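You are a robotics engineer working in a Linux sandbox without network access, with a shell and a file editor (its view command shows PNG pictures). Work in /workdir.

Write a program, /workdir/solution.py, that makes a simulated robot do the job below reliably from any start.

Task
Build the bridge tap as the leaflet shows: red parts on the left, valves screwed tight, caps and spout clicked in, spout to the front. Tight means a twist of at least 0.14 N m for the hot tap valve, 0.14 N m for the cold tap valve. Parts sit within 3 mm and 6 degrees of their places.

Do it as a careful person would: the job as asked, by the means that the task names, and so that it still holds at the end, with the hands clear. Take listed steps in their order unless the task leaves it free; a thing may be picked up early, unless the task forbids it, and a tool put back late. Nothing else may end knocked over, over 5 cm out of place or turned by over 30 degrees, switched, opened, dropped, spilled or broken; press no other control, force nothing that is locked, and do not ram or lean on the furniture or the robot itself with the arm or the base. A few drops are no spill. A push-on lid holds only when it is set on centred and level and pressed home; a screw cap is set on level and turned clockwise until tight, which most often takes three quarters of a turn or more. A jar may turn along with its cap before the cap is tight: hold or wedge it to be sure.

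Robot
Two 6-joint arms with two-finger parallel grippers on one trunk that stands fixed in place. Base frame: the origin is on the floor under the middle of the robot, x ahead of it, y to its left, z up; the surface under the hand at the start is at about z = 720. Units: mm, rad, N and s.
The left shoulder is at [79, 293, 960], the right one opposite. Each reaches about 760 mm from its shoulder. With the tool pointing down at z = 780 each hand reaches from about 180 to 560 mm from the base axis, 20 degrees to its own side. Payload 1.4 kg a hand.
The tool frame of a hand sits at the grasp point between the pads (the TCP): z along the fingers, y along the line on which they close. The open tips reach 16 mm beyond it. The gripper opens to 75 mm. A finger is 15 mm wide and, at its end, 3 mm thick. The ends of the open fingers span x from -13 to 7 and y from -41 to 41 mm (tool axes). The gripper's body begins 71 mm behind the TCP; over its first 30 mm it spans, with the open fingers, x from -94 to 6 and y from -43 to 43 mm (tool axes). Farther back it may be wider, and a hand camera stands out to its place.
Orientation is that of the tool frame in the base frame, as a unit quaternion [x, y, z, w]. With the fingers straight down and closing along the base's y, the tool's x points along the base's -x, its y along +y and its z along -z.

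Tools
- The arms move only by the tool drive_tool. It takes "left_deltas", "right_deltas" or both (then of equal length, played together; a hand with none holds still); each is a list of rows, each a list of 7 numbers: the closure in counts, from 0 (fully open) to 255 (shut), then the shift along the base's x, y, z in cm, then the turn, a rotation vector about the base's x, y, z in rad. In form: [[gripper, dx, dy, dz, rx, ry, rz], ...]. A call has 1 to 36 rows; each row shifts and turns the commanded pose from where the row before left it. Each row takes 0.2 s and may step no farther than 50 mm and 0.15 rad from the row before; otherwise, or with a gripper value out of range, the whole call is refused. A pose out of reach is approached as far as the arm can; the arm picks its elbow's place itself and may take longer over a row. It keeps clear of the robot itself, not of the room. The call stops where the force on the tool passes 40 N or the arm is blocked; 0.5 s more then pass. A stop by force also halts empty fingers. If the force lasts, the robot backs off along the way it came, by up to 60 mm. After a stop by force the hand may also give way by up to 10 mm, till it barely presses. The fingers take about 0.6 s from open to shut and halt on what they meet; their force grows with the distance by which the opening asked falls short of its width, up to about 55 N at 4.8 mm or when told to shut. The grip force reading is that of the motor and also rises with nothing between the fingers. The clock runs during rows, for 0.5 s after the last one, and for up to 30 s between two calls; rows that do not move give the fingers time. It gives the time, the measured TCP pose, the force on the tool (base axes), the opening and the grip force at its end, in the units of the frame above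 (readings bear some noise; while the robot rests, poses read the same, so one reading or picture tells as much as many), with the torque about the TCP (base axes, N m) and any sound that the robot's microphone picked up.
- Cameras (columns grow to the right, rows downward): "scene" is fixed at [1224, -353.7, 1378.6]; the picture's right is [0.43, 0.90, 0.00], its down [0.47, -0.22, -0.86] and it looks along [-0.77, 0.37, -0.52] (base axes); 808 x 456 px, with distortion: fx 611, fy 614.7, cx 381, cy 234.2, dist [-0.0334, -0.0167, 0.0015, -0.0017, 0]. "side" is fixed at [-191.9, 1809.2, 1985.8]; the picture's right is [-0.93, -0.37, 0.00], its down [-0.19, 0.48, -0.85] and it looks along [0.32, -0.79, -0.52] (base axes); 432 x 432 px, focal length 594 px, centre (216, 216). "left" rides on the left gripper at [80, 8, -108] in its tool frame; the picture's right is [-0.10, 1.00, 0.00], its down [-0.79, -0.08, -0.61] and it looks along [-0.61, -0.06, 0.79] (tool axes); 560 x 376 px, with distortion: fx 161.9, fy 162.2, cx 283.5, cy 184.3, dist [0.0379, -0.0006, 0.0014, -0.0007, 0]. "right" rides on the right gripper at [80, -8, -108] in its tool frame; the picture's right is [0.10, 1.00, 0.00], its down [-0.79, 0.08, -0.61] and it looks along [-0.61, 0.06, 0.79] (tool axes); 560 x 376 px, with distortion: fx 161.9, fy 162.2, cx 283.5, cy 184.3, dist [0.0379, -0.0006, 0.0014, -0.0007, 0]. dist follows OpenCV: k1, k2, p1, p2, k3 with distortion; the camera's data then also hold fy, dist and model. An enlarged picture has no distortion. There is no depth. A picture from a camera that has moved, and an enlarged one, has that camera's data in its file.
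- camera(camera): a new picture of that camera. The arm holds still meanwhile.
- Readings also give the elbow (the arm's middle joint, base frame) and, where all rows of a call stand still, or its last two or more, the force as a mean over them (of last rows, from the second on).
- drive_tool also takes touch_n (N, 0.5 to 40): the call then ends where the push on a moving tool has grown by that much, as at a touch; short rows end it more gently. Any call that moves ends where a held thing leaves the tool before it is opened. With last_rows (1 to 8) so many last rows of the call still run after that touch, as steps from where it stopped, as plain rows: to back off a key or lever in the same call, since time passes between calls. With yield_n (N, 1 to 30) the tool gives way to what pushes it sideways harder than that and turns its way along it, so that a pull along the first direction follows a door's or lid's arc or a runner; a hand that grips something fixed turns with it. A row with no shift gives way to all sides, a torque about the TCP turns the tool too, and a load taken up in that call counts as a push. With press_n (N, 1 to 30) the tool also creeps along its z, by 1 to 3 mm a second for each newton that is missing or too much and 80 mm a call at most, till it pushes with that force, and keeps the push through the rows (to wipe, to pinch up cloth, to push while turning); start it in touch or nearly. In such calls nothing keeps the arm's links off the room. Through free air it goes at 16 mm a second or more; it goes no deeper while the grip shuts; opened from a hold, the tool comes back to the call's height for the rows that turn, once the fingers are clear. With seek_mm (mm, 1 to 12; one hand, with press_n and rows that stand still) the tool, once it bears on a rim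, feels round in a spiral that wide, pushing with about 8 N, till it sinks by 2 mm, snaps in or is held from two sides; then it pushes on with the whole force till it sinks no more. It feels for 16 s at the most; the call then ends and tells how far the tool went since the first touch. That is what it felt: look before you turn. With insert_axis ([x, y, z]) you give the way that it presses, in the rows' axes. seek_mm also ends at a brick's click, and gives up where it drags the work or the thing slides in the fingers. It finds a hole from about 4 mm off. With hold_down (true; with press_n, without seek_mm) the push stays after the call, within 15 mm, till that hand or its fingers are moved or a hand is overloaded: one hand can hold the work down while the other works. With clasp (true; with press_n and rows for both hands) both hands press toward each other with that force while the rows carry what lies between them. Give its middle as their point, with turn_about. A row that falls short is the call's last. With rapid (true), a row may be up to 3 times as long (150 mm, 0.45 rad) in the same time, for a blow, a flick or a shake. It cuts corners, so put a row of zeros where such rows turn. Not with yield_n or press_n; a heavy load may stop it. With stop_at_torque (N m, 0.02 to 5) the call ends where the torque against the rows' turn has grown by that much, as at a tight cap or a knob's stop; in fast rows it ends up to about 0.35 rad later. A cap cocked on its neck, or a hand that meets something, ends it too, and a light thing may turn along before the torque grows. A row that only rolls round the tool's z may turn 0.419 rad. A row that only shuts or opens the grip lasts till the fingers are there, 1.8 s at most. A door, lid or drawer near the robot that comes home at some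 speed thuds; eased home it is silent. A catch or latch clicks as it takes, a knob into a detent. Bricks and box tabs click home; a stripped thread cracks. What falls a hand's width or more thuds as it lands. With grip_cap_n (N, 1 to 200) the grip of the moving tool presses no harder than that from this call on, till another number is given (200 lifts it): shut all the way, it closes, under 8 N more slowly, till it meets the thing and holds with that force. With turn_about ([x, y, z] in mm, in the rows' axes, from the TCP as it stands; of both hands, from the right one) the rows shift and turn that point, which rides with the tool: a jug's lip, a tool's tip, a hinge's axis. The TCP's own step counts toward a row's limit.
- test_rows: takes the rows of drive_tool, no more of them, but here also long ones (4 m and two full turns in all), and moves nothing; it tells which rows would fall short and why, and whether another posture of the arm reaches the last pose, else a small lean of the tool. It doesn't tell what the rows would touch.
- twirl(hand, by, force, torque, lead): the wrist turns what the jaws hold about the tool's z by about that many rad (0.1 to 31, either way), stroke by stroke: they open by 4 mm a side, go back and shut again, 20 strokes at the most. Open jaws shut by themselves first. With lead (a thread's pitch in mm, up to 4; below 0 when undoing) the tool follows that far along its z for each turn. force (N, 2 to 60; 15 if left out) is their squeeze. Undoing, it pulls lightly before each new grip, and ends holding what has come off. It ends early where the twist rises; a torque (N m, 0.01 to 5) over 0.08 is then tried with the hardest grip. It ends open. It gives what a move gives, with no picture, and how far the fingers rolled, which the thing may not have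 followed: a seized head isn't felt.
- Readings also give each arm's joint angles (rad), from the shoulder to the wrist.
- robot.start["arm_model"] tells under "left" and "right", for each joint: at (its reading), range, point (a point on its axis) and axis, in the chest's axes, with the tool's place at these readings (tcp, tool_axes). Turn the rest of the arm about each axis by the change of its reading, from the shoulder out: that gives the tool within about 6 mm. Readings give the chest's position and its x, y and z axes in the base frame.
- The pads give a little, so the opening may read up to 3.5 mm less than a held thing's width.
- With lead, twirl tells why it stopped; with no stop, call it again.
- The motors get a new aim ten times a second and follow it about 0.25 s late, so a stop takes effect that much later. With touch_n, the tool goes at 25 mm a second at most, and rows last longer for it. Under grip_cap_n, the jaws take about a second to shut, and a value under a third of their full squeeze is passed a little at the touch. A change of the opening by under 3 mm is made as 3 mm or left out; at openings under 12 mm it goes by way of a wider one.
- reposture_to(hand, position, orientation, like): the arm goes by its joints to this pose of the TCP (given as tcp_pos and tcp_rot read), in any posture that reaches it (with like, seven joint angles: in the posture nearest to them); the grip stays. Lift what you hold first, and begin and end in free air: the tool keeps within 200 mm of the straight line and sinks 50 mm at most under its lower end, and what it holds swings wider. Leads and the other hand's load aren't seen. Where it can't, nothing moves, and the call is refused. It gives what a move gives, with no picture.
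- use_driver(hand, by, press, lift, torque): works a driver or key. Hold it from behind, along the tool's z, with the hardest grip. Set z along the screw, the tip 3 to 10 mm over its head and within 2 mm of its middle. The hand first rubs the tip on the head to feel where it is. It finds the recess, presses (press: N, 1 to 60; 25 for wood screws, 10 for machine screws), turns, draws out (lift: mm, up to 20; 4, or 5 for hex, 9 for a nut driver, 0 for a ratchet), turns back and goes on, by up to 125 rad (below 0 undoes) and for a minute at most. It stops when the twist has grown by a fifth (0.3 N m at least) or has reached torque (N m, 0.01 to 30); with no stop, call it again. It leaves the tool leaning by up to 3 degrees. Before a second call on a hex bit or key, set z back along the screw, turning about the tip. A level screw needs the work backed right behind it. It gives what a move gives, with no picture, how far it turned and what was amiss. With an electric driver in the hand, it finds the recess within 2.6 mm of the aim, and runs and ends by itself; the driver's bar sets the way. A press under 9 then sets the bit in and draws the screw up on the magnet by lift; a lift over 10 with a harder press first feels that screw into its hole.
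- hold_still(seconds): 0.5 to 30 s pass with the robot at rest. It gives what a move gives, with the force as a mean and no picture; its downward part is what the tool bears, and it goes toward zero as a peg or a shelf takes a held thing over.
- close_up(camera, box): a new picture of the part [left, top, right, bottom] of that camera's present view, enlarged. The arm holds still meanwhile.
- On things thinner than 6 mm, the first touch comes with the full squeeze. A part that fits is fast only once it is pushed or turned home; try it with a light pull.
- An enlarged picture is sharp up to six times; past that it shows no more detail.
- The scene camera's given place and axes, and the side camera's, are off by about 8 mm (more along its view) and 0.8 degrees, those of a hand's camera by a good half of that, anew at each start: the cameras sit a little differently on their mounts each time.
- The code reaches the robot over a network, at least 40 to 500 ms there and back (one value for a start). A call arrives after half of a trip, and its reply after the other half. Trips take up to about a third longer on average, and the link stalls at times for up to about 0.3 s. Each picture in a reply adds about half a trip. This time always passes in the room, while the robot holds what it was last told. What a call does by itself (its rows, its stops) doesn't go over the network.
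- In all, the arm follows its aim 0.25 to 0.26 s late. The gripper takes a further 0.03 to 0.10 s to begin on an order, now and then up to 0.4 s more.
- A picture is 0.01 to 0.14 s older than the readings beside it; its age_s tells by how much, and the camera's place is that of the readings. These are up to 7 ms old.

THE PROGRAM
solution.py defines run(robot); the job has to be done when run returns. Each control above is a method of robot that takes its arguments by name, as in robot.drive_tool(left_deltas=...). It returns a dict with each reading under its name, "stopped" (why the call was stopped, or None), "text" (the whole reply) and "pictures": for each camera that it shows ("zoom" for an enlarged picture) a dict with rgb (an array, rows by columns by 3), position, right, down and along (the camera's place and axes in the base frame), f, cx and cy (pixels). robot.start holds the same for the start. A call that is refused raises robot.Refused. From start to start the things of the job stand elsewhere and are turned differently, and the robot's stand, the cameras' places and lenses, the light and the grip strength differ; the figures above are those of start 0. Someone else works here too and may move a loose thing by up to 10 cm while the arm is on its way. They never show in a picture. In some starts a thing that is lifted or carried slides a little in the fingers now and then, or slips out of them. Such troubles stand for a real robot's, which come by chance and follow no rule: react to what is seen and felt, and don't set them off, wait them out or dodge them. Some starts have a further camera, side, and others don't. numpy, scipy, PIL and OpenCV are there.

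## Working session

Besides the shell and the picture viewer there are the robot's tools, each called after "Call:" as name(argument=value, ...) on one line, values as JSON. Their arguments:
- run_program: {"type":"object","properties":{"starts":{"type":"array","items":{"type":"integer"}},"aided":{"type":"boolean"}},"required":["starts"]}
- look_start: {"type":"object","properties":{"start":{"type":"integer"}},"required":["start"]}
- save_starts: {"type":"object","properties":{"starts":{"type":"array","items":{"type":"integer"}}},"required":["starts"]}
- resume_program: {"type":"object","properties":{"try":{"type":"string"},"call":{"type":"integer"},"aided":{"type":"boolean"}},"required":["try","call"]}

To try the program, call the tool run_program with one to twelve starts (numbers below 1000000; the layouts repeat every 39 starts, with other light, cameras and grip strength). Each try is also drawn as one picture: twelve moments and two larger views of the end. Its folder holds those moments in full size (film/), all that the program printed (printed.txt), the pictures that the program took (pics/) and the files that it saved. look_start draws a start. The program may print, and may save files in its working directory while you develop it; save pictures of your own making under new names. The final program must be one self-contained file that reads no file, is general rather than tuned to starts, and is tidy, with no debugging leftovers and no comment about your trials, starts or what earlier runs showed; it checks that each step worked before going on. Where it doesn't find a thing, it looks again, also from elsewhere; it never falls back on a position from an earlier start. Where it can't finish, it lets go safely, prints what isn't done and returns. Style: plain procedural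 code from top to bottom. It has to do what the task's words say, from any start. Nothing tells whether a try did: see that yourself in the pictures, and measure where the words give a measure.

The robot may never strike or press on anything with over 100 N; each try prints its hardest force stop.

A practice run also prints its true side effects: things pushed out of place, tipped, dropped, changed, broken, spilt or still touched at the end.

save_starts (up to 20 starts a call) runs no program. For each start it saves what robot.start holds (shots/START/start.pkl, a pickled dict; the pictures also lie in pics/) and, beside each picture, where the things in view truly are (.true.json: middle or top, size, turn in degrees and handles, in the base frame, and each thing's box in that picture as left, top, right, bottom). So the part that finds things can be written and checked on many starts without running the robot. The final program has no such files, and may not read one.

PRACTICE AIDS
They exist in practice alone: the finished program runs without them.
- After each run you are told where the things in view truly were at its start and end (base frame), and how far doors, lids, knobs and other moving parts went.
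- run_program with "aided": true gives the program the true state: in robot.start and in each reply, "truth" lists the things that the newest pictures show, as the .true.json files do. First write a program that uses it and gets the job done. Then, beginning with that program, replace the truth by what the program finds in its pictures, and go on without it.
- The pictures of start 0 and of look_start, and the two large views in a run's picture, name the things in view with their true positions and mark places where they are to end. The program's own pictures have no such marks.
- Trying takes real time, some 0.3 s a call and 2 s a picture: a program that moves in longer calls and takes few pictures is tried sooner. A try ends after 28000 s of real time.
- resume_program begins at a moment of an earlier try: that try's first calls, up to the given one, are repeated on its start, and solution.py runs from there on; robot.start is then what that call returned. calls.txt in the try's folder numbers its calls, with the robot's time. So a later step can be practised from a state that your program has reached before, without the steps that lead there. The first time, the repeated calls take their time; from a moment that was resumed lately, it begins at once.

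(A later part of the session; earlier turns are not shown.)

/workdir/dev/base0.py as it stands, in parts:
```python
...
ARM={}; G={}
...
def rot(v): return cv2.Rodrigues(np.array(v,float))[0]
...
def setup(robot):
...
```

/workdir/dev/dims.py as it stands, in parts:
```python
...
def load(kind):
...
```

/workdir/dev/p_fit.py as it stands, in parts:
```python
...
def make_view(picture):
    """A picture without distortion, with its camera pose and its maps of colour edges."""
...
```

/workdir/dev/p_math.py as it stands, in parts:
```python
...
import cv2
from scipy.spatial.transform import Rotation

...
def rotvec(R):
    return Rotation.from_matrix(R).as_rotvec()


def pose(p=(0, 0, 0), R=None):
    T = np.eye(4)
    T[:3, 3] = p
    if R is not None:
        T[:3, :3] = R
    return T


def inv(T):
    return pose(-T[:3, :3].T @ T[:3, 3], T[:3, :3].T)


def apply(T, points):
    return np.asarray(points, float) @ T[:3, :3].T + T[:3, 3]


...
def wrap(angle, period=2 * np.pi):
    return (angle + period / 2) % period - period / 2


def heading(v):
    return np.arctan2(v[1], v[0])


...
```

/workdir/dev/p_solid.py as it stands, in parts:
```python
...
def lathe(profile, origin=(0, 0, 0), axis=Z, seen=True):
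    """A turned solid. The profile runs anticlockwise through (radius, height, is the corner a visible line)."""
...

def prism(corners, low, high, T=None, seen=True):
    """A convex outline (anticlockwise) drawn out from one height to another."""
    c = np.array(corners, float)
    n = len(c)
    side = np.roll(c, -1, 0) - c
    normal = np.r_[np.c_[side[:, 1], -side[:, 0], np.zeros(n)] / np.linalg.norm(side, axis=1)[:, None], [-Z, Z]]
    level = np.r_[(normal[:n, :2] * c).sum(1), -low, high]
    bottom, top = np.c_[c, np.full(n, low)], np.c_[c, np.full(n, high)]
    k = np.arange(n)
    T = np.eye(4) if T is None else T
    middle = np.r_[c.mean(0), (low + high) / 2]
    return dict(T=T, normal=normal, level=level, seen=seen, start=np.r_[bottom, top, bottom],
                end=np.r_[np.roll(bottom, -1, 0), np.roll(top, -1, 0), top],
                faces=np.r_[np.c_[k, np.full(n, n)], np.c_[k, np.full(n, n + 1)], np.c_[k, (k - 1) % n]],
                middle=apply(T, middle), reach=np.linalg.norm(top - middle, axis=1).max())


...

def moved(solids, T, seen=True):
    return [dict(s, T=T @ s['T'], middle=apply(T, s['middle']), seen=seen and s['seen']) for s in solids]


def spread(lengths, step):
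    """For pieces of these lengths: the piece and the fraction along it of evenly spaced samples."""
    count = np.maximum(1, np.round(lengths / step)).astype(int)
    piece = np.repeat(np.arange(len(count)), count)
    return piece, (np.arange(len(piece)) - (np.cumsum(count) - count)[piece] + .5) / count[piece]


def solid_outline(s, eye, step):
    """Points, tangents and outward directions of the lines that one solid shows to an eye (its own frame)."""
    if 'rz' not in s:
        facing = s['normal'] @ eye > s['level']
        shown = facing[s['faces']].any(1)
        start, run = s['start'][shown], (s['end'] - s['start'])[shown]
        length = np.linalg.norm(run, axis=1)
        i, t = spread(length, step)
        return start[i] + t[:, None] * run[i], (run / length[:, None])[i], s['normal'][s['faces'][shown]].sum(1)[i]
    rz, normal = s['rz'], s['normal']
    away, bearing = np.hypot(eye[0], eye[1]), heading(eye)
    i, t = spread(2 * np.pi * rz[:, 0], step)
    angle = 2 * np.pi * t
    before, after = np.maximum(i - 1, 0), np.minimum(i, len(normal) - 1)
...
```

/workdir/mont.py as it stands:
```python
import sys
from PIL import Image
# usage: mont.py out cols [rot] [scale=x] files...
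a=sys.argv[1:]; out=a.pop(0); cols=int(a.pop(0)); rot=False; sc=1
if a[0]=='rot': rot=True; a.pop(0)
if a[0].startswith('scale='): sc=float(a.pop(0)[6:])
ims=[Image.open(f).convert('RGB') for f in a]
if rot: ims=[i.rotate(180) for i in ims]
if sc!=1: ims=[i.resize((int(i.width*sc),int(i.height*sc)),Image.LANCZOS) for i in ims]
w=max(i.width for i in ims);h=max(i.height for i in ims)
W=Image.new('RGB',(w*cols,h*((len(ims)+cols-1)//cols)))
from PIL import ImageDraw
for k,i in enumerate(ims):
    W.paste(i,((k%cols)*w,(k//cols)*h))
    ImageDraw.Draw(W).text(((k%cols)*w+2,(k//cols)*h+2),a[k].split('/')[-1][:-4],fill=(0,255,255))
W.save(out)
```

```bash
cd /workdir; python3 mont.py pics/a.png 2 runs/013_start0/sc_*.png; python3 mont.py pics/b.png 2 rot runs/013_start0/own_{0,60,120,180,255}.png runs/013_start0/own_0_full.png; ls runs/013_start0
```

```text
calls.txt
film
film.png
own_0.pkl
own_0.png
own_0_full.png
own_120.pkl
own_120.png
own_120_full.png
own_180.pkl
own_180.png
own_180_full.png
own_255.pkl
own_255.png
own_255_full.png
own_60.pkl
own_60.png
own_60_full.png
pics
printed.txt
sc_back_0.pkl
sc_back_0.png
sc_back_200.pkl
sc_back_200.png
sc_side2_0.pkl
sc_side2_0.png
sc_side2_200.pkl
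sc_side2_200.png
solution.py
```

View /workdir/pics/a.png

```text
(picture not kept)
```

View /workdir/pics/b.png

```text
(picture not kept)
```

```bash
cd /workdir/dev; python3 - <<'E'
from base0 import *
np.set_printoptions(precision=4,suppress=True)
out=[]
for s in range(39):
    class R: start=pickle.load(open('../shots/%d/start.pkl'%s,'rb'))
    setup(R)
    for h,a in ARM.items():
        q=np.array([0,0,np.pi/2,np.pi/2,np.pi/2,0])
        Rm=np.eye(3);t=a['chest'].copy();P=np.empty((6,3));A=np.empty((6,3))
        for k in range(6):
            P[k]=Rm@a['point'][k]+t;A[k]=Rm@a['axis'][k]
            D=rot(A[k]*(q[k]-a['at'][k]));Rm=D@Rm;t=D@(t-P[k])+P[k]
        p=Rm@a['tcp']+t;sh=np.array([0,300 if h=='left' else -300,0])
        out.append(np.r_[P-sh,[p-sh],A,(Rm@a['axes']).T])
out=np.array(out);print(out.mean(0));print(out.std(0).max(1))
print(ARM['left']['range'])
E
```

```text
[[  60.        0.      919.1   ]
 [  80.0041    0.0051  960.    ]
 [  80.0026    0.0026 1224.0001]
 [ 325.0038    0.0034 1284.0005]
 [ 364.4998    0.0015 1209.9952]
 [ 325.0004    0.0038 1174.7006]
 [ 280.9963    0.0019 1043.6993]
 [   0.        0.        0.    ]
 [  -0.        1.        0.    ]
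 [  -0.        1.        0.    ]
 [  -0.        1.        0.    ]
 [  -0.       -0.        0.    ]
 [  -0.        0.       -0.    ]
 [  -1.       -0.        0.    ]
 [  -0.        1.        0.    ]
 [  -0.        0.       -1.    ]]
[0.     0.0404 0.0393 0.0387 0.0373 0.0363 0.0416 1.     0.0001 0.0001
 0.0001 1.     1.     0.0001 0.0001 0.0001]
[[-2.5831  3.0194]
 [-1.5359  2.0595]
 [ 0.0349  3.0543]
 [-1.5359  1.5359]
 [ 0.0349  3.1067]
 [-2.0595  2.0595]]
```

```bash
cd /workdir/dev; python3 - <<'E'
import pickle,numpy as np
for s in (0,5):
  m=pickle.load(open('../shots/%d/start.pkl'%s,'rb'))['arm_model']
  for h in m: print(h,m[h]['at'],m[h]['axis'],m[h]['range'])
E
```

```text
left [0.34313, 0.31922, 0.0, 1.52018, 1.29591, 1.57813, 0.32917] [[0.0, 0.0, -1.0], [0.3365, 0.9417, 0.0], [0.0, 0.0, 0.0], [0.3365, 0.9417, 0.0], [0.3365, 0.9417, 0.0], [0.9417, -0.3365, 0.0062], [-0.0084, -0.0049, 1.0]] [[-2.58309, 3.01942], [-1.53589, 2.05949], [0.0, 0.0], [0.03491, 3.05433], [-1.53589, 1.53589], [0.03491, 3.10669], [-2.05949, 2.05949]]
right [-0.5215, 0.09564, 0.0, 1.70571, 1.34652, 1.58232, -0.51208] [[0.0, 0.0, 1.0], [0.4982, 0.867, 0.0], [0.0, 0.0, 0.0], [0.4982, 0.867, 0.0], [0.4982, 0.867, 0.0], [-0.867, 0.4982, 0.0062], [-0.0112, -0.007, -0.9999]] [[-2.58309, 3.01942], [-1.53589, 2.05949], [0.0, 0.0], [0.03491, 3.05433], [-1.53589, 1.53589], [0.03491, 3.10669], [-2.05949, 2.05949]]
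left [0.41731, 0.07557, 0.0, 1.6153, 1.44967, 1.55544, 0.41242] [[0.0, 0.0, -1.0], [0.4052, 0.9142, 0.0], [0.0, 0.0, 0.0], [0.4052, 0.9142, 0.0], [0.4052, 0.9142, 0.0], [0.9142, -0.4052, 0.0012], [0.0051, 0.0145, 0.9999]] [[-2.58309, 3.01942], [-1.53589, 2.05949], [0.0, 0.0], [0.03491, 3.05433], [-1.53589, 1.53589], [0.03491, 3.10669], [-2.05949, 2.05949]]
right [-0.51173, 0.11275, 0.0, 1.78634, 1.26309, 1.57341, -0.49847] [[0.0, 0.0, 1.0], [0.4897, 0.8719, 0.0], [0.0, 0.0, 0.0], [0.4897, 0.8719, 0.0], [0.4897, 0.8719, 0.0], [-0.8717, 0.4896, 0.0206], [-0.0192, 0.0079, -0.9998]] [[-2.58309, 3.01942], [-1.53589, 2.05949], [0.0, 0.0], [0.03491, 3.05433], [-1.53589, 1.53589], [0.03491, 3.10669], [-2.05949, 2.05949]]
```

```bash
cd /workdir/dev; mkdir -p old; cp p_solid.py p_fit.py old/; python3 - <<'E'
s=open('p_solid.py').read()
a=s.index('def prism(');b=s.index('def moved(')
s=s[:a]+'''def hull(points, seen=True, lined=True):
    """The convex solid round these points. Without lined, only its silhouette shows."""
    points = np.array(points, float)
    h = ConvexHull(points)
    face, corner = np.nonzero(h.neighbors > np.arange(len(h.neighbors))[:, None])
    other = h.neighbors[face, corner]
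    bent = (h.equations[face, :3] * h.equations[other, :3]).sum(1) < .9999
    face, corner, other = face[bent], corner[bent], other[bent]
    middle = points.mean(0)
    return dict(T=np.eye(4), normal=h.equations[:, :3], level=-h.equations[:, 3], seen=seen, lined=lined,
                start=points[h.simplices[face, (corner + 1) % 3]], end=points[h.simplices[face, (corner + 2) % 3]],
                faces=np.c_[face, other], middle=middle, reach=np.linalg.norm(points - middle, axis=1).max())


def box(x0, x1, y0, y1, z0, z1, seen=True):
    return hull([(x, y, z) for x in (x0, x1) for y in (y0, y1) for z in (z0, z1)], seen)


'''+s[b:]
s=s.replace("""        facing = s['normal'] @ eye > s['level']
        shown = facing[s['faces']].any(1)
""","""        facing = (s['normal'] @ eye > s['level'])[s['faces']].sum(1)
        shown = facing > 0 if s['lined'] else facing == 1
""")
s+='''

def distance(solids, points, far=40):
    """How far points are from the nearest of the solids (below 0 inside one), up to far."""
    flat = points.reshape(-1, 3)
    out = np.full(len(flat), float(far))
    low, high = flat.min(0), flat.max(0)
    for s in solids:
        span = s['reach'] + far
        if (s['middle'] < low - span).any() or (s['middle'] > high + span).any():
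            continue
        k = np.flatnonzero(((flat - s['middle']) ** 2).sum(1) < span ** 2)
        p = apply(inv(s['T']), flat[k])
        if 'rz' in s:
            r, z = np.hypot(p[:, :1], p[:, 1:2]) - s['rz'][:-1, 0], p[:, 2:] - s['rz'][:-1, 1]
            on = r * s['along'][:, 0] + z * s['along'][:, 1]
            off = r * s['normal'][:, 0] + z * s['normal'][:, 1]
            d = np.sqrt((off ** 2 + (on - np.clip(on, 0, s['length'])) ** 2).min(1))
            rise = s['along'][:, 1] * s['length']
            d[(((z >= 0) != (z >= rise)) & (off * rise < 0)).sum(1) % 2 == 1] *= -1
        else:
            d = (p @ s['normal'].T - s['level']).max(1)
        out[k] = np.minimum(out[k], d)
    return out.reshape(points.shape[:-1])


def skin(solids, step):
    """Points about a step apart over the solids: on the edges of flat-sided ones, all round turned ones."""
    found = []
    for s in solids:
        if 'rz' in s:
            i, t = spread(s['length'], step)
            ring = np.r_[s['rz'][i] + s['along'][i] * (t * s['length'][i])[:, None], s['rz'][s['line']]]
            i, t = spread(2 * np.pi * ring[:, 0], step)
            p = np.c_[ring[i, 0] * np.cos(2 * np.pi * t), ring[i, 0] * np.sin(2 * np.pi * t), ring[i, 1]]
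        else:
            run = s['end'] - s['start']
            i, t = spread(np.linalg.norm(run, axis=1), step)
            p = np.r_[s['start'], s['end'], s['start'][i] + t[:, None] * run[i]]
        found.append(apply(s['T'], p))
    found = np.concatenate(found)
    return found[np.unique(np.round(found / (.6 * step)), axis=0, return_index=True)[1]]
'''
open('p_solid.py','w').write(s)
s=open('p_math.py').read()
s=s.replace('from scipy.spatial.transform','from scipy.spatial import ConvexHull\nfrom scipy.spatial.transform')
s=s.replace('''    return np.asarray(points, float) @ T[:3, :3].T + T[:3, 3]
''','''    points = np.asarray(points, float)
    if T.ndim == 3:
        return points @ T[:, :3, :3].transpose(0, 2, 1) + (T[:, :3, 3] if points.ndim == 1 else T[:, None, :3, 3])
    return points @ T[:3, :3].T + T[:3, 3]
''')
s+='''

def spin(angle):
    return pose(R=rot(Z * angle))


def between(A, B, share):
    return pose(A[:3, 3] + share * (B - A)[:3, 3], rot(share * rotvec(B[:3, :3] @ A[:3, :3].T)) @ A[:3, :3])


def tool_pose(p, azimuth, pitch):
    """The tool at p, leaning from straight down by pitch toward the azimuth."""
    return pose(p, rot(Z * azimuth) @ rot(-Y * pitch) @ np.diag([-1., 1, -1]))
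'''
open('p_math.py','w').write(s)
E
cat > p_arm.py <<'E'
from p_fit import *

# ---------------------------------------------------------------- the arms

# Joints: yaw, shoulder, elbow, wrist pitch, wrist yaw, roll. At zero the upper arm stands up and the tool points down.
LINKS = np.array([[20, 0, 0], [0, 0, 264], [245, 0, 60], [0, 0, -74], [0, 0, 0], [-44, 0, -166.3]])
AXES = np.array([Z, Y, Y, Y, X, Z])
LOWEST = np.array([-2.58, -1.53, -1.53, -3.10, -1.53, -2.05])
HIGHEST = np.array([2.58, 2.05, 1.48, -.035, 1.53, 2.05])
ZERO = np.array([0, 0, 1, 1, 1, 0]) * np.pi / 2
SIGNS = dict(left=np.array([-1, 1, 1, 1, 1, 1]), right=np.array([1, 1, 1, 1, -1, -1]))
FRICTION = np.array([.008, .033, .014, .018, .014, .013])
STIFFNESS = np.array([80, 80, 80, 10, 10, 10]) * 1000.0
FLIP = np.diag([-1., 1, -1])

ARMS = {}
WORLD = {}


def forward(arm, q):
    """The tool's pose for these joints, and how its point and turn change with each."""
    R, p, points, axes = np.eye(3), arm['hub'], [], []
    for angle, axis, link in zip(q, AXES, LINKS):
        points.append(p)
        axes.append(R @ axis)
        R = R @ rot(axis * angle)
        p = p + R @ link
    return pose(p, R @ FLIP), np.c_[np.cross(axes, p - np.array(points)), axes].T


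def inverse(arm, T):
    """The joints for one pose or many; not a number where the arm is too short."""
    R = T[..., :3, :3] @ FLIP
    w = T[..., :3, 3] - R @ LINKS[5] - arm['hub']
    yaw = np.arctan2(w[..., 1], w[..., 0])
    c, s = np.cos(yaw)[..., None], np.sin(yaw)[..., None]
    ahead, aside = c * R[..., 0, :] + s * R[..., 1, :], c * R[..., 1, :] - s * R[..., 0, :]
    pitch = wrap(np.arctan2(ahead[..., 2], R[..., 2, 2]) + 1) - 1
    r = np.hypot(w[..., 0], w[..., 1]) - LINKS[0, 0] - LINKS[3, 2] * np.sin(pitch)
    z = w[..., 2] - LINKS[3, 2] * np.cos(pitch)
    upper, fore = LINKS[1, 2], np.linalg.norm(LINKS[2])
    with np.errstate(invalid='ignore'):
        bend = np.arccos((r * r + z * z - upper ** 2 - fore ** 2) / (2 * upper * fore))
    shoulder = np.arctan2(r, z) - np.arctan2(fore * np.sin(bend), upper + fore * np.cos(bend))
    elbow = bend - np.arctan2(LINKS[2, 0], LINKS[2, 2])
    return np.stack([yaw, shoulder, elbow, pitch - shoulder - elbow, -np.arcsin(np.clip(aside[..., 2], -1, 1)),
                     np.arctan2(aside[..., 0], aside[..., 1])], -1)


def take_readings(reply):
    for hand, arm in ARMS.items():
        q = (np.array(reply[hand + '_joint angles'])[[0, 1, 3, 4, 5, 6]] - ZERO) * SIGNS[hand]
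        T, J = forward(arm, q)
        arm['q'] = q + np.linalg.pinv(J[:3]) @ (reply[hand + '_tcp_pos'] - T[:3, 3])
        arm['gap'] = reply[hand + '_finger_gap']
        arm['force'] = np.r_[reply[hand + '_contact_force'], reply[hand + '_torque']]
    WORLD['reply'] = reply
    return reply


def set_up_arms(robot):
    WORLD['robot'] = robot
    chest = np.array(robot.start['chest position'], float)
    for hand, y in (('left', 300), ('right', -300)):
        ARMS[hand] = dict(hand=hand, hub=chest.round() + [60, y, 0], grip=0, slack=np.array([FRICTION, -FRICTION]))
        ARMS[hand]['slack'][:, 2] -= .008
    take_readings(robot.start)
    for arm in ARMS.values():
        arm['aim'] = forward(arm, arm['q'])[0]


def send(arm, aims, **options):
    """Plays commanded joint sets, one a row (more rows where a step is too long). Tells whether all were played."""
    rows, last = [], arm['aim']
    for q in aims:
        T = forward(arm, np.clip(q, LOWEST + .005, HIGHEST - .005))[0]
        shift, turn = T[:3, 3] - last[:3, 3], rotvec(T[:3, :3] @ last[:3, :3].T)
        count = int(max(np.linalg.norm(shift) / 49, np.linalg.norm(turn) / .147)) + 1
        rows += [[arm['grip']] + (np.r_[shift / 10, turn] / count).tolist()] * count
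        last = T
    arm['aim'] = last
    for part in np.array_split(rows, (len(rows) + 35) // 36):
        part = [[int(row[0])] + row[1:].tolist() for row in part]
        reply = take_readings(WORLD['robot'].drive_tool(**{arm['hand'] + '_deltas': part}, **options))
        if reply['stopped']:
            arm['aim'] = forward(arm, arm['q'])[0]
            return False
    return True


def follow(arm, path, learn=True):
    """Takes the joints through a path. Each command leads its joint by what friction holds it back."""
    side, last, aims = np.zeros(6), arm['q'], []
    middle, half = arm['slack'].mean(0), (arm['slack'][0] - arm['slack'][1]) / 2
    for q in path:
        side = np.clip(side + (q - last) / .0012, -1, 1)
        aims.append(q + middle + half * side)
        last = q
    done = send(arm, aims + aims[-1:] * 2 + [last + middle])
    if done and learn:
        miss = np.clip(last - arm['q'], -.012, .012) * .5
        arm['slack'] += miss * np.array([side > .99, side < -.99])
    return done


def eased(count):
    t = np.arange(1, count + 1) / count
    return t * t * (3 - 2 * t)
E
cat > t4.py <<'E'
from p_arm import *
import pickle
class R: start=pickle.load(open('../shots/3/start.pkl','rb'))
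set_up_arms(R)
for h,a in ARMS.items():
    T=forward(a,a['q'])[0];print(T[:3,3],R.start[h+'_tcp_pos'],Rotation.from_matrix(T[:3,:3]).as_quat().round(4),R.start[h+'_tcp_rot'],inverse(a,T)-a['q'])
rng=np.random.default_rng(0)
Q=rng.uniform([-1,-.3,-1,-2.5,-1.4,-2],[1,1.2,1,-.1,1.4,2],(200,6));T=np.array([forward(a,q)[0] for q in Q]);print((np.abs(inverse(a,T)-Q).max(1)<1e-6).mean())
s=[lathe([(10,0,1),(27,0,1),(27,8,1),(16,12,0),(10,12,1),(10,0,1)]),box(50,60,0,10,0,10)]
print(distance(s,np.array([[0,0,5],[20,0,4],[30,0,4],[55,5,5],[65,5,5.]])),len(skin(s,5)))
E
python3 t4.py
```

```text
[313.99999828 103.29999398 963.80002858] [314.0, 103.3, 963.8] [ 0.0095  0.9999 -0.0078 -0.0025] [0.01, 1.0, -0.008, -0.003] [ 0.00000000e+00  4.44089210e-16 -2.28983499e-16  5.55111512e-17
  4.16333634e-17  1.11022302e-16]
[ 341.19986296 -196.49994819  962.90006275] [341.2, -196.5, 962.9] [-0.0032  1.      0.0056 -0.0012] [-0.004, 1.0, 0.006, -0.002] [ 0.00000000e+00  1.66533454e-16 -5.96744876e-16  6.66133815e-16
  1.73472348e-18  0.00000000e+00]
0.995
[10. -4.  3. -5.  5.] 359
```

```bash
cd /workdir; cat > solution.py <<'E'
import sys; sys.path.insert(0,'/workdir/dev')
from p_arm import *
import pickle
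def proj(p,Tc,P):
    c=apply(inv(Tc),P);x=c[...,:2]/c[...,2:]
    r2=(x*x).sum(-1,keepdims=True);k=p['dist']
    return x*(1+k[0]*r2+k[1]*r2*r2)*[p['f'],p['fy']]+[p['cx'],p['cy']]
def run(robot):
    set_up_arms(robot)
    dk=np.array([t['centre'] for t in robot.start['truth'] if 'oak' in t['name']][0])-[0,0,2]
    rng=np.random.default_rng(int(dk[1]+1000));out=[]
    corners=dk+np.array([(x,y,z) for x in(-55,55) for y in(-140,140) for z in(-30,20)])
    def go(a,q1):
        q0=a['q'];n=int(max(np.abs(q1-q0)/[.06,.06,.07,.12,.15,.18])*1.5)+3
        follow(a,[q0+(q1-q0)*t for t in eased(n)])
        return np.sign(q1-q0)
    for h,a in ARMS.items():
        go(a,inverse(a,tool_pose([250,np.sign(a['hub'][1])*450,980],np.sign(a['hub'][1])*.5,.3)))
    for h,a in ARMS.items():
        p=robot.start['pictures'][h];M=inv(forward(a,inverse(a,pose(robot.start[h+'_tcp_pos'],Rotation.from_quat(robot.start[h+'_tcp_rot']).as_matrix())))[0])@make_view(p)['T']
        home=a['q'].copy()
        def shot(tag,P,side=None):
            uv=proj(p,forward(a,a['q'])[0]@M,P);lo,hi=uv.min(0)-10,uv.max(0)+10
            w=min(560,max(94,hi[0]-lo[0],(hi[1]-lo[1])*560/376));s=np.array([w,w*376/560]);c=np.clip((lo+hi-s)/2,0,[560,376]-s)
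            r=take_readings(robot.close_up(camera=h,box=[int(x) for x in np.r_[c,c+s]]))
            out.append(dict(tag=tag,h=h,pic=r['pictures']['zoom'],q=a['q'],gap=a['gap'],side=side,dk=dk,M=M,aim=inverse(a,a['aim']),goal=goal,slack=a['slack'].copy()))
        k=0
        while k<22:
            P=np.array([rng.uniform(300,dk[0]+60),dk[1]+np.sign(a['hub'][1])*rng.uniform(-100,260),rng.uniform(860,1000)])
            T=tool_pose(P,heading(dk-P)*0.5+heading(P-a['hub'])*.5+rng.normal(0,.35),rng.uniform(-.1,.9))@spin(rng.normal(0,.3))
            q=inverse(a,T)
            if not((q>LOWEST+[.1,.1,.55,.1,.3,.2]).all() and (q<HIGHEST-.15).all()): continue
            c=apply(inv(T@M),corners)
            if c[:,2].min()<60 or (T@M)[2,3]<880: continue
            uv=proj(p,T@M,corners)
            if uv[:,0].min()<10 or uv[:,0].max()>550 or uv[:,1].min()<5 or uv[:,1].max()>200 or np.ptp(uv[:,0])<110: continue
            goal=q;side=go(a,q);shot('deck',corners,side);k+=1
            if k%4==0:
                d=np.where(rng.random(6)<.5,1,-1)*.03
                for sg in(1,-1):
                    go(a,q+sg*d);side=go(a,q);shot('deck2',corners,side)
            if k in(3,9,15):
                for g in ((0,) if k==9 else (0,215)):
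                    a['grip']=g;send(a,[a['q']+a['slack'].mean(0)]*4)
                    shot('fingers',apply(forward(a,a['q'])[0],[(6,-46,16),(6,46,16),(-20,-46,-15),(-20,46,-15)]))
                a['grip']=0
        go(a,home)
    pickle.dump(out,open('cal.pkl','wb'))
E
```

```text
(no output)
```

Call:
run_program(starts=[1,6,11,16], aided=true)

```text
start 1: the program crashed; ended at 26 s after 5 calls; force stops 0; side effects: none; picture: runs/014_start1/film.png
truly, at the start (base frame, mm): deck flange middle [323.0, 248.0, 726.0], turned -129.0 degrees; deck flange middle [363.0, 374.0, 738.0], turned 133.0 degrees; bridge body middle [330.0, 5.0, 769.0], turned 179.0 degrees; valve shroud middle [335.0, -83.0, 732.0], turned -18.0 degrees; cross handle middle [334.0, 113.0, 728.0], turned -100.0 degrees; valve shroud middle [507.0, -203.0, 750.0], turned -96.0 degrees; cross handle middle [453.0, -297.0, 746.0], turned 63.0 degrees; spout bush middle [419.0, 229.0, 755.0], turned 77.0 degrees; hot tap valve middle [655.0, -135.0, 774.0], turned -90.0 degrees; hot index cap middle [400.0, -151.0, 744.0], turned -141.0 degrees; cold tap valve middle [655.0, -200.0, 774.0], turned -90.0 degrees; cold index cap middle [420.0, -195.0, 744.0], turned -90.0 degrees; swan neck spout middle [611.0, 337.0, 760.0], turned 111.0 degrees; oak tap deck middle [560.0, 60.0, 770.0], turned -90.0 degrees; tap kit board middle [540.0, 60.0, 740.0], turned -90.0 degrees
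truly, at the end (base frame, mm): deck flange middle [323.0, 248.0, 726.0], turned -129.0 degrees; deck flange middle [363.0, 374.0, 738.0], turned 133.0 degrees; bridge body middle [330.0, 5.0, 769.0], turned 179.0 degrees; valve shroud middle [335.0, -83.0, 732.0], turned -18.0 degrees; cross handle middle [334.0, 113.0, 728.0], turned -100.0 degrees; valve shroud middle [507.0, -203.0, 750.0], turned -96.0 degrees; cross handle middle [453.0, -297.0, 746.0], turned 63.0 degrees; spout bush middle [419.0, 229.0, 755.0], turned 77.0 degrees; hot tap valve middle [655.0, -135.0, 774.0], turned -90.0 degrees; hot index cap middle [400.0, -151.0, 744.0], turned -141.0 degrees; cold tap valve middle [655.0, -200.0, 774.0], turned -90.0 degrees; cold index cap middle [420.0, -195.0, 744.0], turned -90.0 degrees; swan neck spout middle [611.0, 337.0, 760.0], turned 111.0 degrees; oak tap deck middle [560.0, 60.0, 770.0], turned -90.0 degrees; tap kit board middle [540.0, 60.0, 740.0], turned -90.0 degrees
Traceback (most recent call last):
  File "solution.py", line 37, in run
    goal=q;side=go(a,q);shot('deck',corners,side);k+=1
                        ~~~~^^^^^^^^^^^^^^^^^^^^^
  File "solution.py", line 25, in shot
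    r=take_readings(robot.close_up(camera=h,box=[int(x) for x in np.r_[c,c+s]]))
  File "/workdir/dev/p_arm.py", line 52, in take_readings
    q = (np.array(reply[hand + '_joint angles'])[[0, 1, 3, 4, 5, 6]] - ZERO) * SIGNS[hand]
                  ~~~~~^^^^^^^^^^^^^^^^^^^^^^^^
KeyError: 'left_joint angles'

start 6: the program crashed; ended at 21 s after 5 calls; force stops 0; side effects: none; picture: runs/014_start6/film.png
truly, at the start (base frame, mm): deck flange middle [400.0, 137.0, 735.0], turned 41.0 degrees; deck flange middle [451.0, 402.0, 744.0], turned -77.0 degrees; bridge body middle [374.0, -28.0, 769.0], turned -18.0 degrees; valve shroud middle [386.0, -238.0, 732.0], turned 90.0 degrees; cross handle middle [645.0, -192.0, 746.0], turned 86.0 degrees; valve shroud middle [377.0, -140.0, 732.0], turned 97.0 degrees; cross handle middle [545.0, -290.0, 746.0], turned -90.0 degrees; spout bush middle [436.0, 267.0, 755.0], turned -154.0 degrees; hot tap valve middle [705.0, -185.0, 774.0], turned -90.0 degrees; hot index cap middle [477.0, -165.0, 744.0], turned 151.0 degrees; cold tap valve middle [705.0, -250.0, 774.0], turned -90.0 degrees; cold index cap middle [470.0, -245.0, 744.0], turned -90.0 degrees; swan neck spout middle [661.0, 287.0, 760.0], turned 111.0 degrees; tap kit board middle [590.0, 10.0, 740.0], turned -90.0 degrees; oak tap deck middle [610.0, 10.0, 770.0], turned -90.0 degrees
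truly, at the end (base frame, mm): deck flange middle [400.0, 137.0, 735.0], turned 41.0 degrees; deck flange middle [451.0, 402.0, 744.0], turned -77.0 degrees; bridge body middle [374.0, -28.0, 769.0], turned -18.0 degrees; valve shroud middle [386.0, -238.0, 732.0], turned 90.0 degrees; cross handle middle [645.0, -192.0, 746.0], turned 86.0 degrees; valve shroud middle [377.0, -140.0, 732.0], turned 97.0 degrees; cross handle middle [545.0, -290.0, 746.0], turned -90.0 degrees; spout bush middle [436.0, 267.0, 755.0], turned -154.0 degrees; hot tap valve middle [705.0, -185.0, 774.0], turned -90.0 degrees; hot index cap middle [477.0, -165.0, 744.0], turned 151.0 degrees; cold tap valve middle [705.0, -250.0, 774.0], turned -90.0 degrees; cold index cap middle [470.0, -245.0, 744.0], turned -90.0 degrees; swan neck spout middle [661.0, 287.0, 760.0], turned 111.0 degrees; oak tap deck middle [610.0, 10.0, 770.0], turned -90.0 degrees; tap kit board middle [590.0, 10.0, 740.0], turned -90.0 degrees
Traceback (most recent call last):
  File "solution.py", line 37, in run
    goal=q;side=go(a,q);shot('deck',corners,side);k+=1
                        ~~~~^^^^^^^^^^^^^^^^^^^^^
  File "solution.py", line 25, in shot
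    r=take_readings(robot.close_up(camera=h,box=[int(x) for x in np.r_[c,c+s]]))
  File "/workdir/dev/p_arm.py", line 52, in take_readings
    q = (np.array(reply[hand + '_joint angles'])[[0, 1, 3, 4, 5, 6]] - ZERO) * SIGNS[hand]
                  ~~~~~^^^^^^^^^^^^^^^^^^^^^^^^
KeyError: 'left_joint angles'

start 11: the program crashed; ended at 17 s after 4 calls; force stops 0; side effects: none; picture: runs/014_start11/film.png
truly, at the start (base frame, mm): deck flange middle [458.0, 67.0, 744.0], turned 175.0 degrees; deck flange middle [402.0, 427.0, 744.0], turned -139.0 degrees; bridge body middle [318.0, 41.0, 769.0], turned 135.0 degrees; valve shroud middle [603.0, -140.0, 750.0], turned -26.0 degrees; cross handle middle [495.0, -95.0, 746.0], turned -90.0 degrees; valve shroud middle [325.0, -147.0, 732.0], turned -26.0 degrees; cross handle middle [456.0, -218.0, 746.0], turned 128.0 degrees; spout bush middle [410.0, 262.0, 755.0], turned -29.0 degrees; hot tap valve middle [655.0, -85.0, 774.0], turned -90.0 degrees; hot index cap middle [401.0, -91.0, 744.0], turned 85.0 degrees; cold tap valve middle [655.0, -150.0, 774.0], turned -90.0 degrees; cold index cap middle [420.0, -145.0, 744.0], turned -90.0 degrees; swan neck spout middle [611.0, 387.0, 760.0], turned 110.0 degrees; oak tap deck middle [560.0, 110.0, 770.0], turned -90.0 degrees; tap kit board middle [540.0, 110.0, 740.0], turned -90.0 degrees
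truly, at the end (base frame, mm): deck flange middle [458.0, 67.0, 744.0], turned 175.0 degrees; deck flange middle [402.0, 427.0, 744.0], turned -139.0 degrees; bridge body middle [318.0, 41.0, 769.0], turned 135.0 degrees; valve shroud middle [603.0, -140.0, 750.0], turned -26.0 degrees; cross handle middle [495.0, -95.0, 746.0], turned -90.0 degrees; valve shroud middle [325.0, -147.0, 732.0], turned -26.0 degrees; cross handle middle [456.0, -218.0, 746.0], turned 128.0 degrees; spout bush middle [410.0, 262.0, 755.0], turned -29.0 degrees; hot tap valve middle [655.0, -85.0, 774.0], turned -90.0 degrees; hot index cap middle [401.0, -91.0, 744.0], turned 85.0 degrees; cold tap valve middle [655.0, -150.0, 774.0], turned -90.0 degrees; cold index cap middle [420.0, -145.0, 744.0], turned -90.0 degrees; swan neck spout middle [611.0, 387.0, 760.0], turned 110.0 degrees; oak tap deck middle [560.0, 110.0, 770.0], turned -90.0 degrees; tap kit board middle [540.0, 110.0, 740.0], turned -90.0 degrees; bridge tap leaflet middle [849.0, 261.0, 853.0], turned -86.0 degrees
Traceback (most recent call last):
  File "solution.py", line 37, in run
    goal=q;side=go(a,q);shot('deck',corners,side);k+=1
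                        ~~~~^^^^^^^^^^^^^^^^^^^^^
  File "solution.py", line 25, in shot
    r=take_readings(robot.close_up(camera=h,box=[int(x) for x in np.r_[c,c+s]]))
  File "/workdir/dev/p_arm.py", line 52, in take_readings
    q = (np.array(reply[hand + '_joint angles'])[[0, 1, 3, 4, 5, 6]] - ZERO) * SIGNS[hand]
                  ~~~~~^^^^^^^^^^^^^^^^^^^^^^^^
KeyError: 'left_joint angles'

start 16: the program crashed; ended at 25 s after 6 calls; force stops 0; side effects: none; picture: runs/014_start16/film.png
truly, at the start (base frame, mm): deck flange middle [337.0, 86.0, 726.0], turned 87.0 degrees; deck flange middle [439.0, 240.0, 744.0], turned 141.0 degrees; bridge body middle [428.0, -90.0, 777.0], turned -90.0 degrees; valve shroud middle [511.0, -318.0, 750.0], turned 92.0 degrees; cross handle middle [357.0, -182.0, 735.0], turned 7.0 degrees; valve shroud middle [313.0, -371.0, 732.0], turned -136.0 degrees; cross handle middle [498.0, -460.0, 746.0], turned -126.0 degrees; spout bush middle [327.0, 6.0, 737.0], turned 74.0 degrees; hot tap valve middle [655.0, -285.0, 774.0], turned -90.0 degrees; hot index cap middle [402.0, -274.0, 744.0], turned 168.0 degrees; cold tap valve middle [655.0, -350.0, 774.0], turned -90.0 degrees; cold index cap middle [420.0, -345.0, 744.0], turned -90.0 degrees; swan neck spout middle [611.0, 187.0, 760.0], turned 110.0 degrees; oak tap deck middle [560.0, -90.0, 770.0], turned -90.0 degrees; tap kit board middle [540.0, -90.0, 740.0], turned -90.0 degrees
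truly, at the end (base frame, mm): deck flange middle [337.0, 86.0, 726.0], turned 87.0 degrees; deck flange middle [439.0, 240.0, 744.0], turned 141.0 degrees; bridge body middle [428.0, -90.0, 777.0], turned -90.0 degrees; valve shroud middle [511.0, -318.0, 750.0], turned 92.0 degrees; cross handle middle [357.0, -182.0, 735.0], turned 7.0 degrees; valve shroud middle [313.0, -371.0, 732.0], turned -136.0 degrees; cross handle middle [498.0, -460.0, 746.0], turned -126.0 degrees; spout bush middle [327.0, 6.0, 737.0], turned 74.0 degrees; hot tap valve middle [655.0, -285.0, 774.0], turned -90.0 degrees; hot index cap middle [402.0, -274.0, 744.0], turned 168.0 degrees; cold tap valve middle [655.0, -350.0, 774.0], turned -90.0 degrees; cold index cap middle [420.0, -345.0, 744.0], turned -90.0 degrees; swan neck spout middle [611.0, 187.0, 760.0], turned 110.0 degrees; oak tap deck middle [560.0, -90.0, 770.0], turned -90.0 degrees; tap kit board middle [540.0, -90.0, 740.0], turned -90.0 degrees; bridge tap leaflet middle [832.0, 131.0, 853.0], turned -88.0 degrees
Traceback (most recent call last):
  File "solution.py", line 37, in run
    goal=q;side=go(a,q);shot('deck',corners,side);k+=1
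                        ~~~~^^^^^^^^^^^^^^^^^^^^^
  File "solution.py", line 25, in shot
    r=take_readings(robot.close_up(camera=h,box=[int(x) for x in np.r_[c,c+s]]))
  File "/workdir/dev/p_arm.py", line 52, in take_readings
    q = (np.array(reply[hand + '_joint angles'])[[0, 1, 3, 4, 5, 6]] - ZERO) * SIGNS[hand]
                  ~~~~~^^^^^^^^^^^^^^^^^^^^^^^^
KeyError: 'left_joint angles'
```

```bash
cd /workdir; sed -i 's/r=take_readings(robot.close_up(camera=h,box=\[int(x) for x in np.r_\[c,c+s\]\]))/r=robot.close_up(camera=h,box=[int(x) for x in np.r_[c,c+s]])/' solution.py; cd dev; python3 - <<'E'
from p_arm import *
import pickle
np.set_printoptions(precision=4,suppress=True)
o={'left':[],'right':[]}
for s in range(39):
    class R: start=pickle.load(open('../shots/%d/start.pkl'%s,'rb'))
    set_up_arms(R)
    for h,a in ARMS.items():
        p=R.start['pictures'][h];M=inv(forward(a,a['q'])[0])@make_view(p)['T']
        o[h].append(np.r_[M[:3,3],rotvec(M[:3,:3]),p['f'],p['fy'],p['cx'],p['cy'],p['dist'][:2],p['rgb'].shape[:2]])
for h in o: print(np.mean(o[h],0),'\n',np.std(o[h],0))
z=pickle.load(open('../runs/013_start0/own_0.pkl','rb'))[0];print({k:v for k,v in z.items() if k!='rgb'})
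E
```

```text
[  79.6724    7.7369 -106.9849   -0.4965   -0.5472    1.6019  161.9
  162.2     283.5     184.3       0.0379   -0.0006  376.      560.    ] 
 [0.5702 0.3832 0.4919 0.0012 0.0012 0.0014 0.     0.     0.     0.
 0.     0.     0.     0.    ]
[  79.7471   -7.9728 -107.5167   -0.5339   -0.4839    1.4154  161.9
  162.2     283.5     184.3       0.0379   -0.0006  376.      560.    ] 
 [0.6393 0.646  0.1474 0.0011 0.0012 0.0013 0.     0.     0.     0.
 0.     0.     0.     0.    ]
{'position': array([ 192.5, -455.7, 1093.9]), 'right': array([-0.0877,  0.9961, -0.0065]), 'down': array([0.7946, 0.0738, 0.6027]), 'along': array([ 0.6008,  0.0477, -0.7979]), 'f': 599.2, 'cx': 277.9, 'cy': 200.0, 'age_s': 0.096}
```

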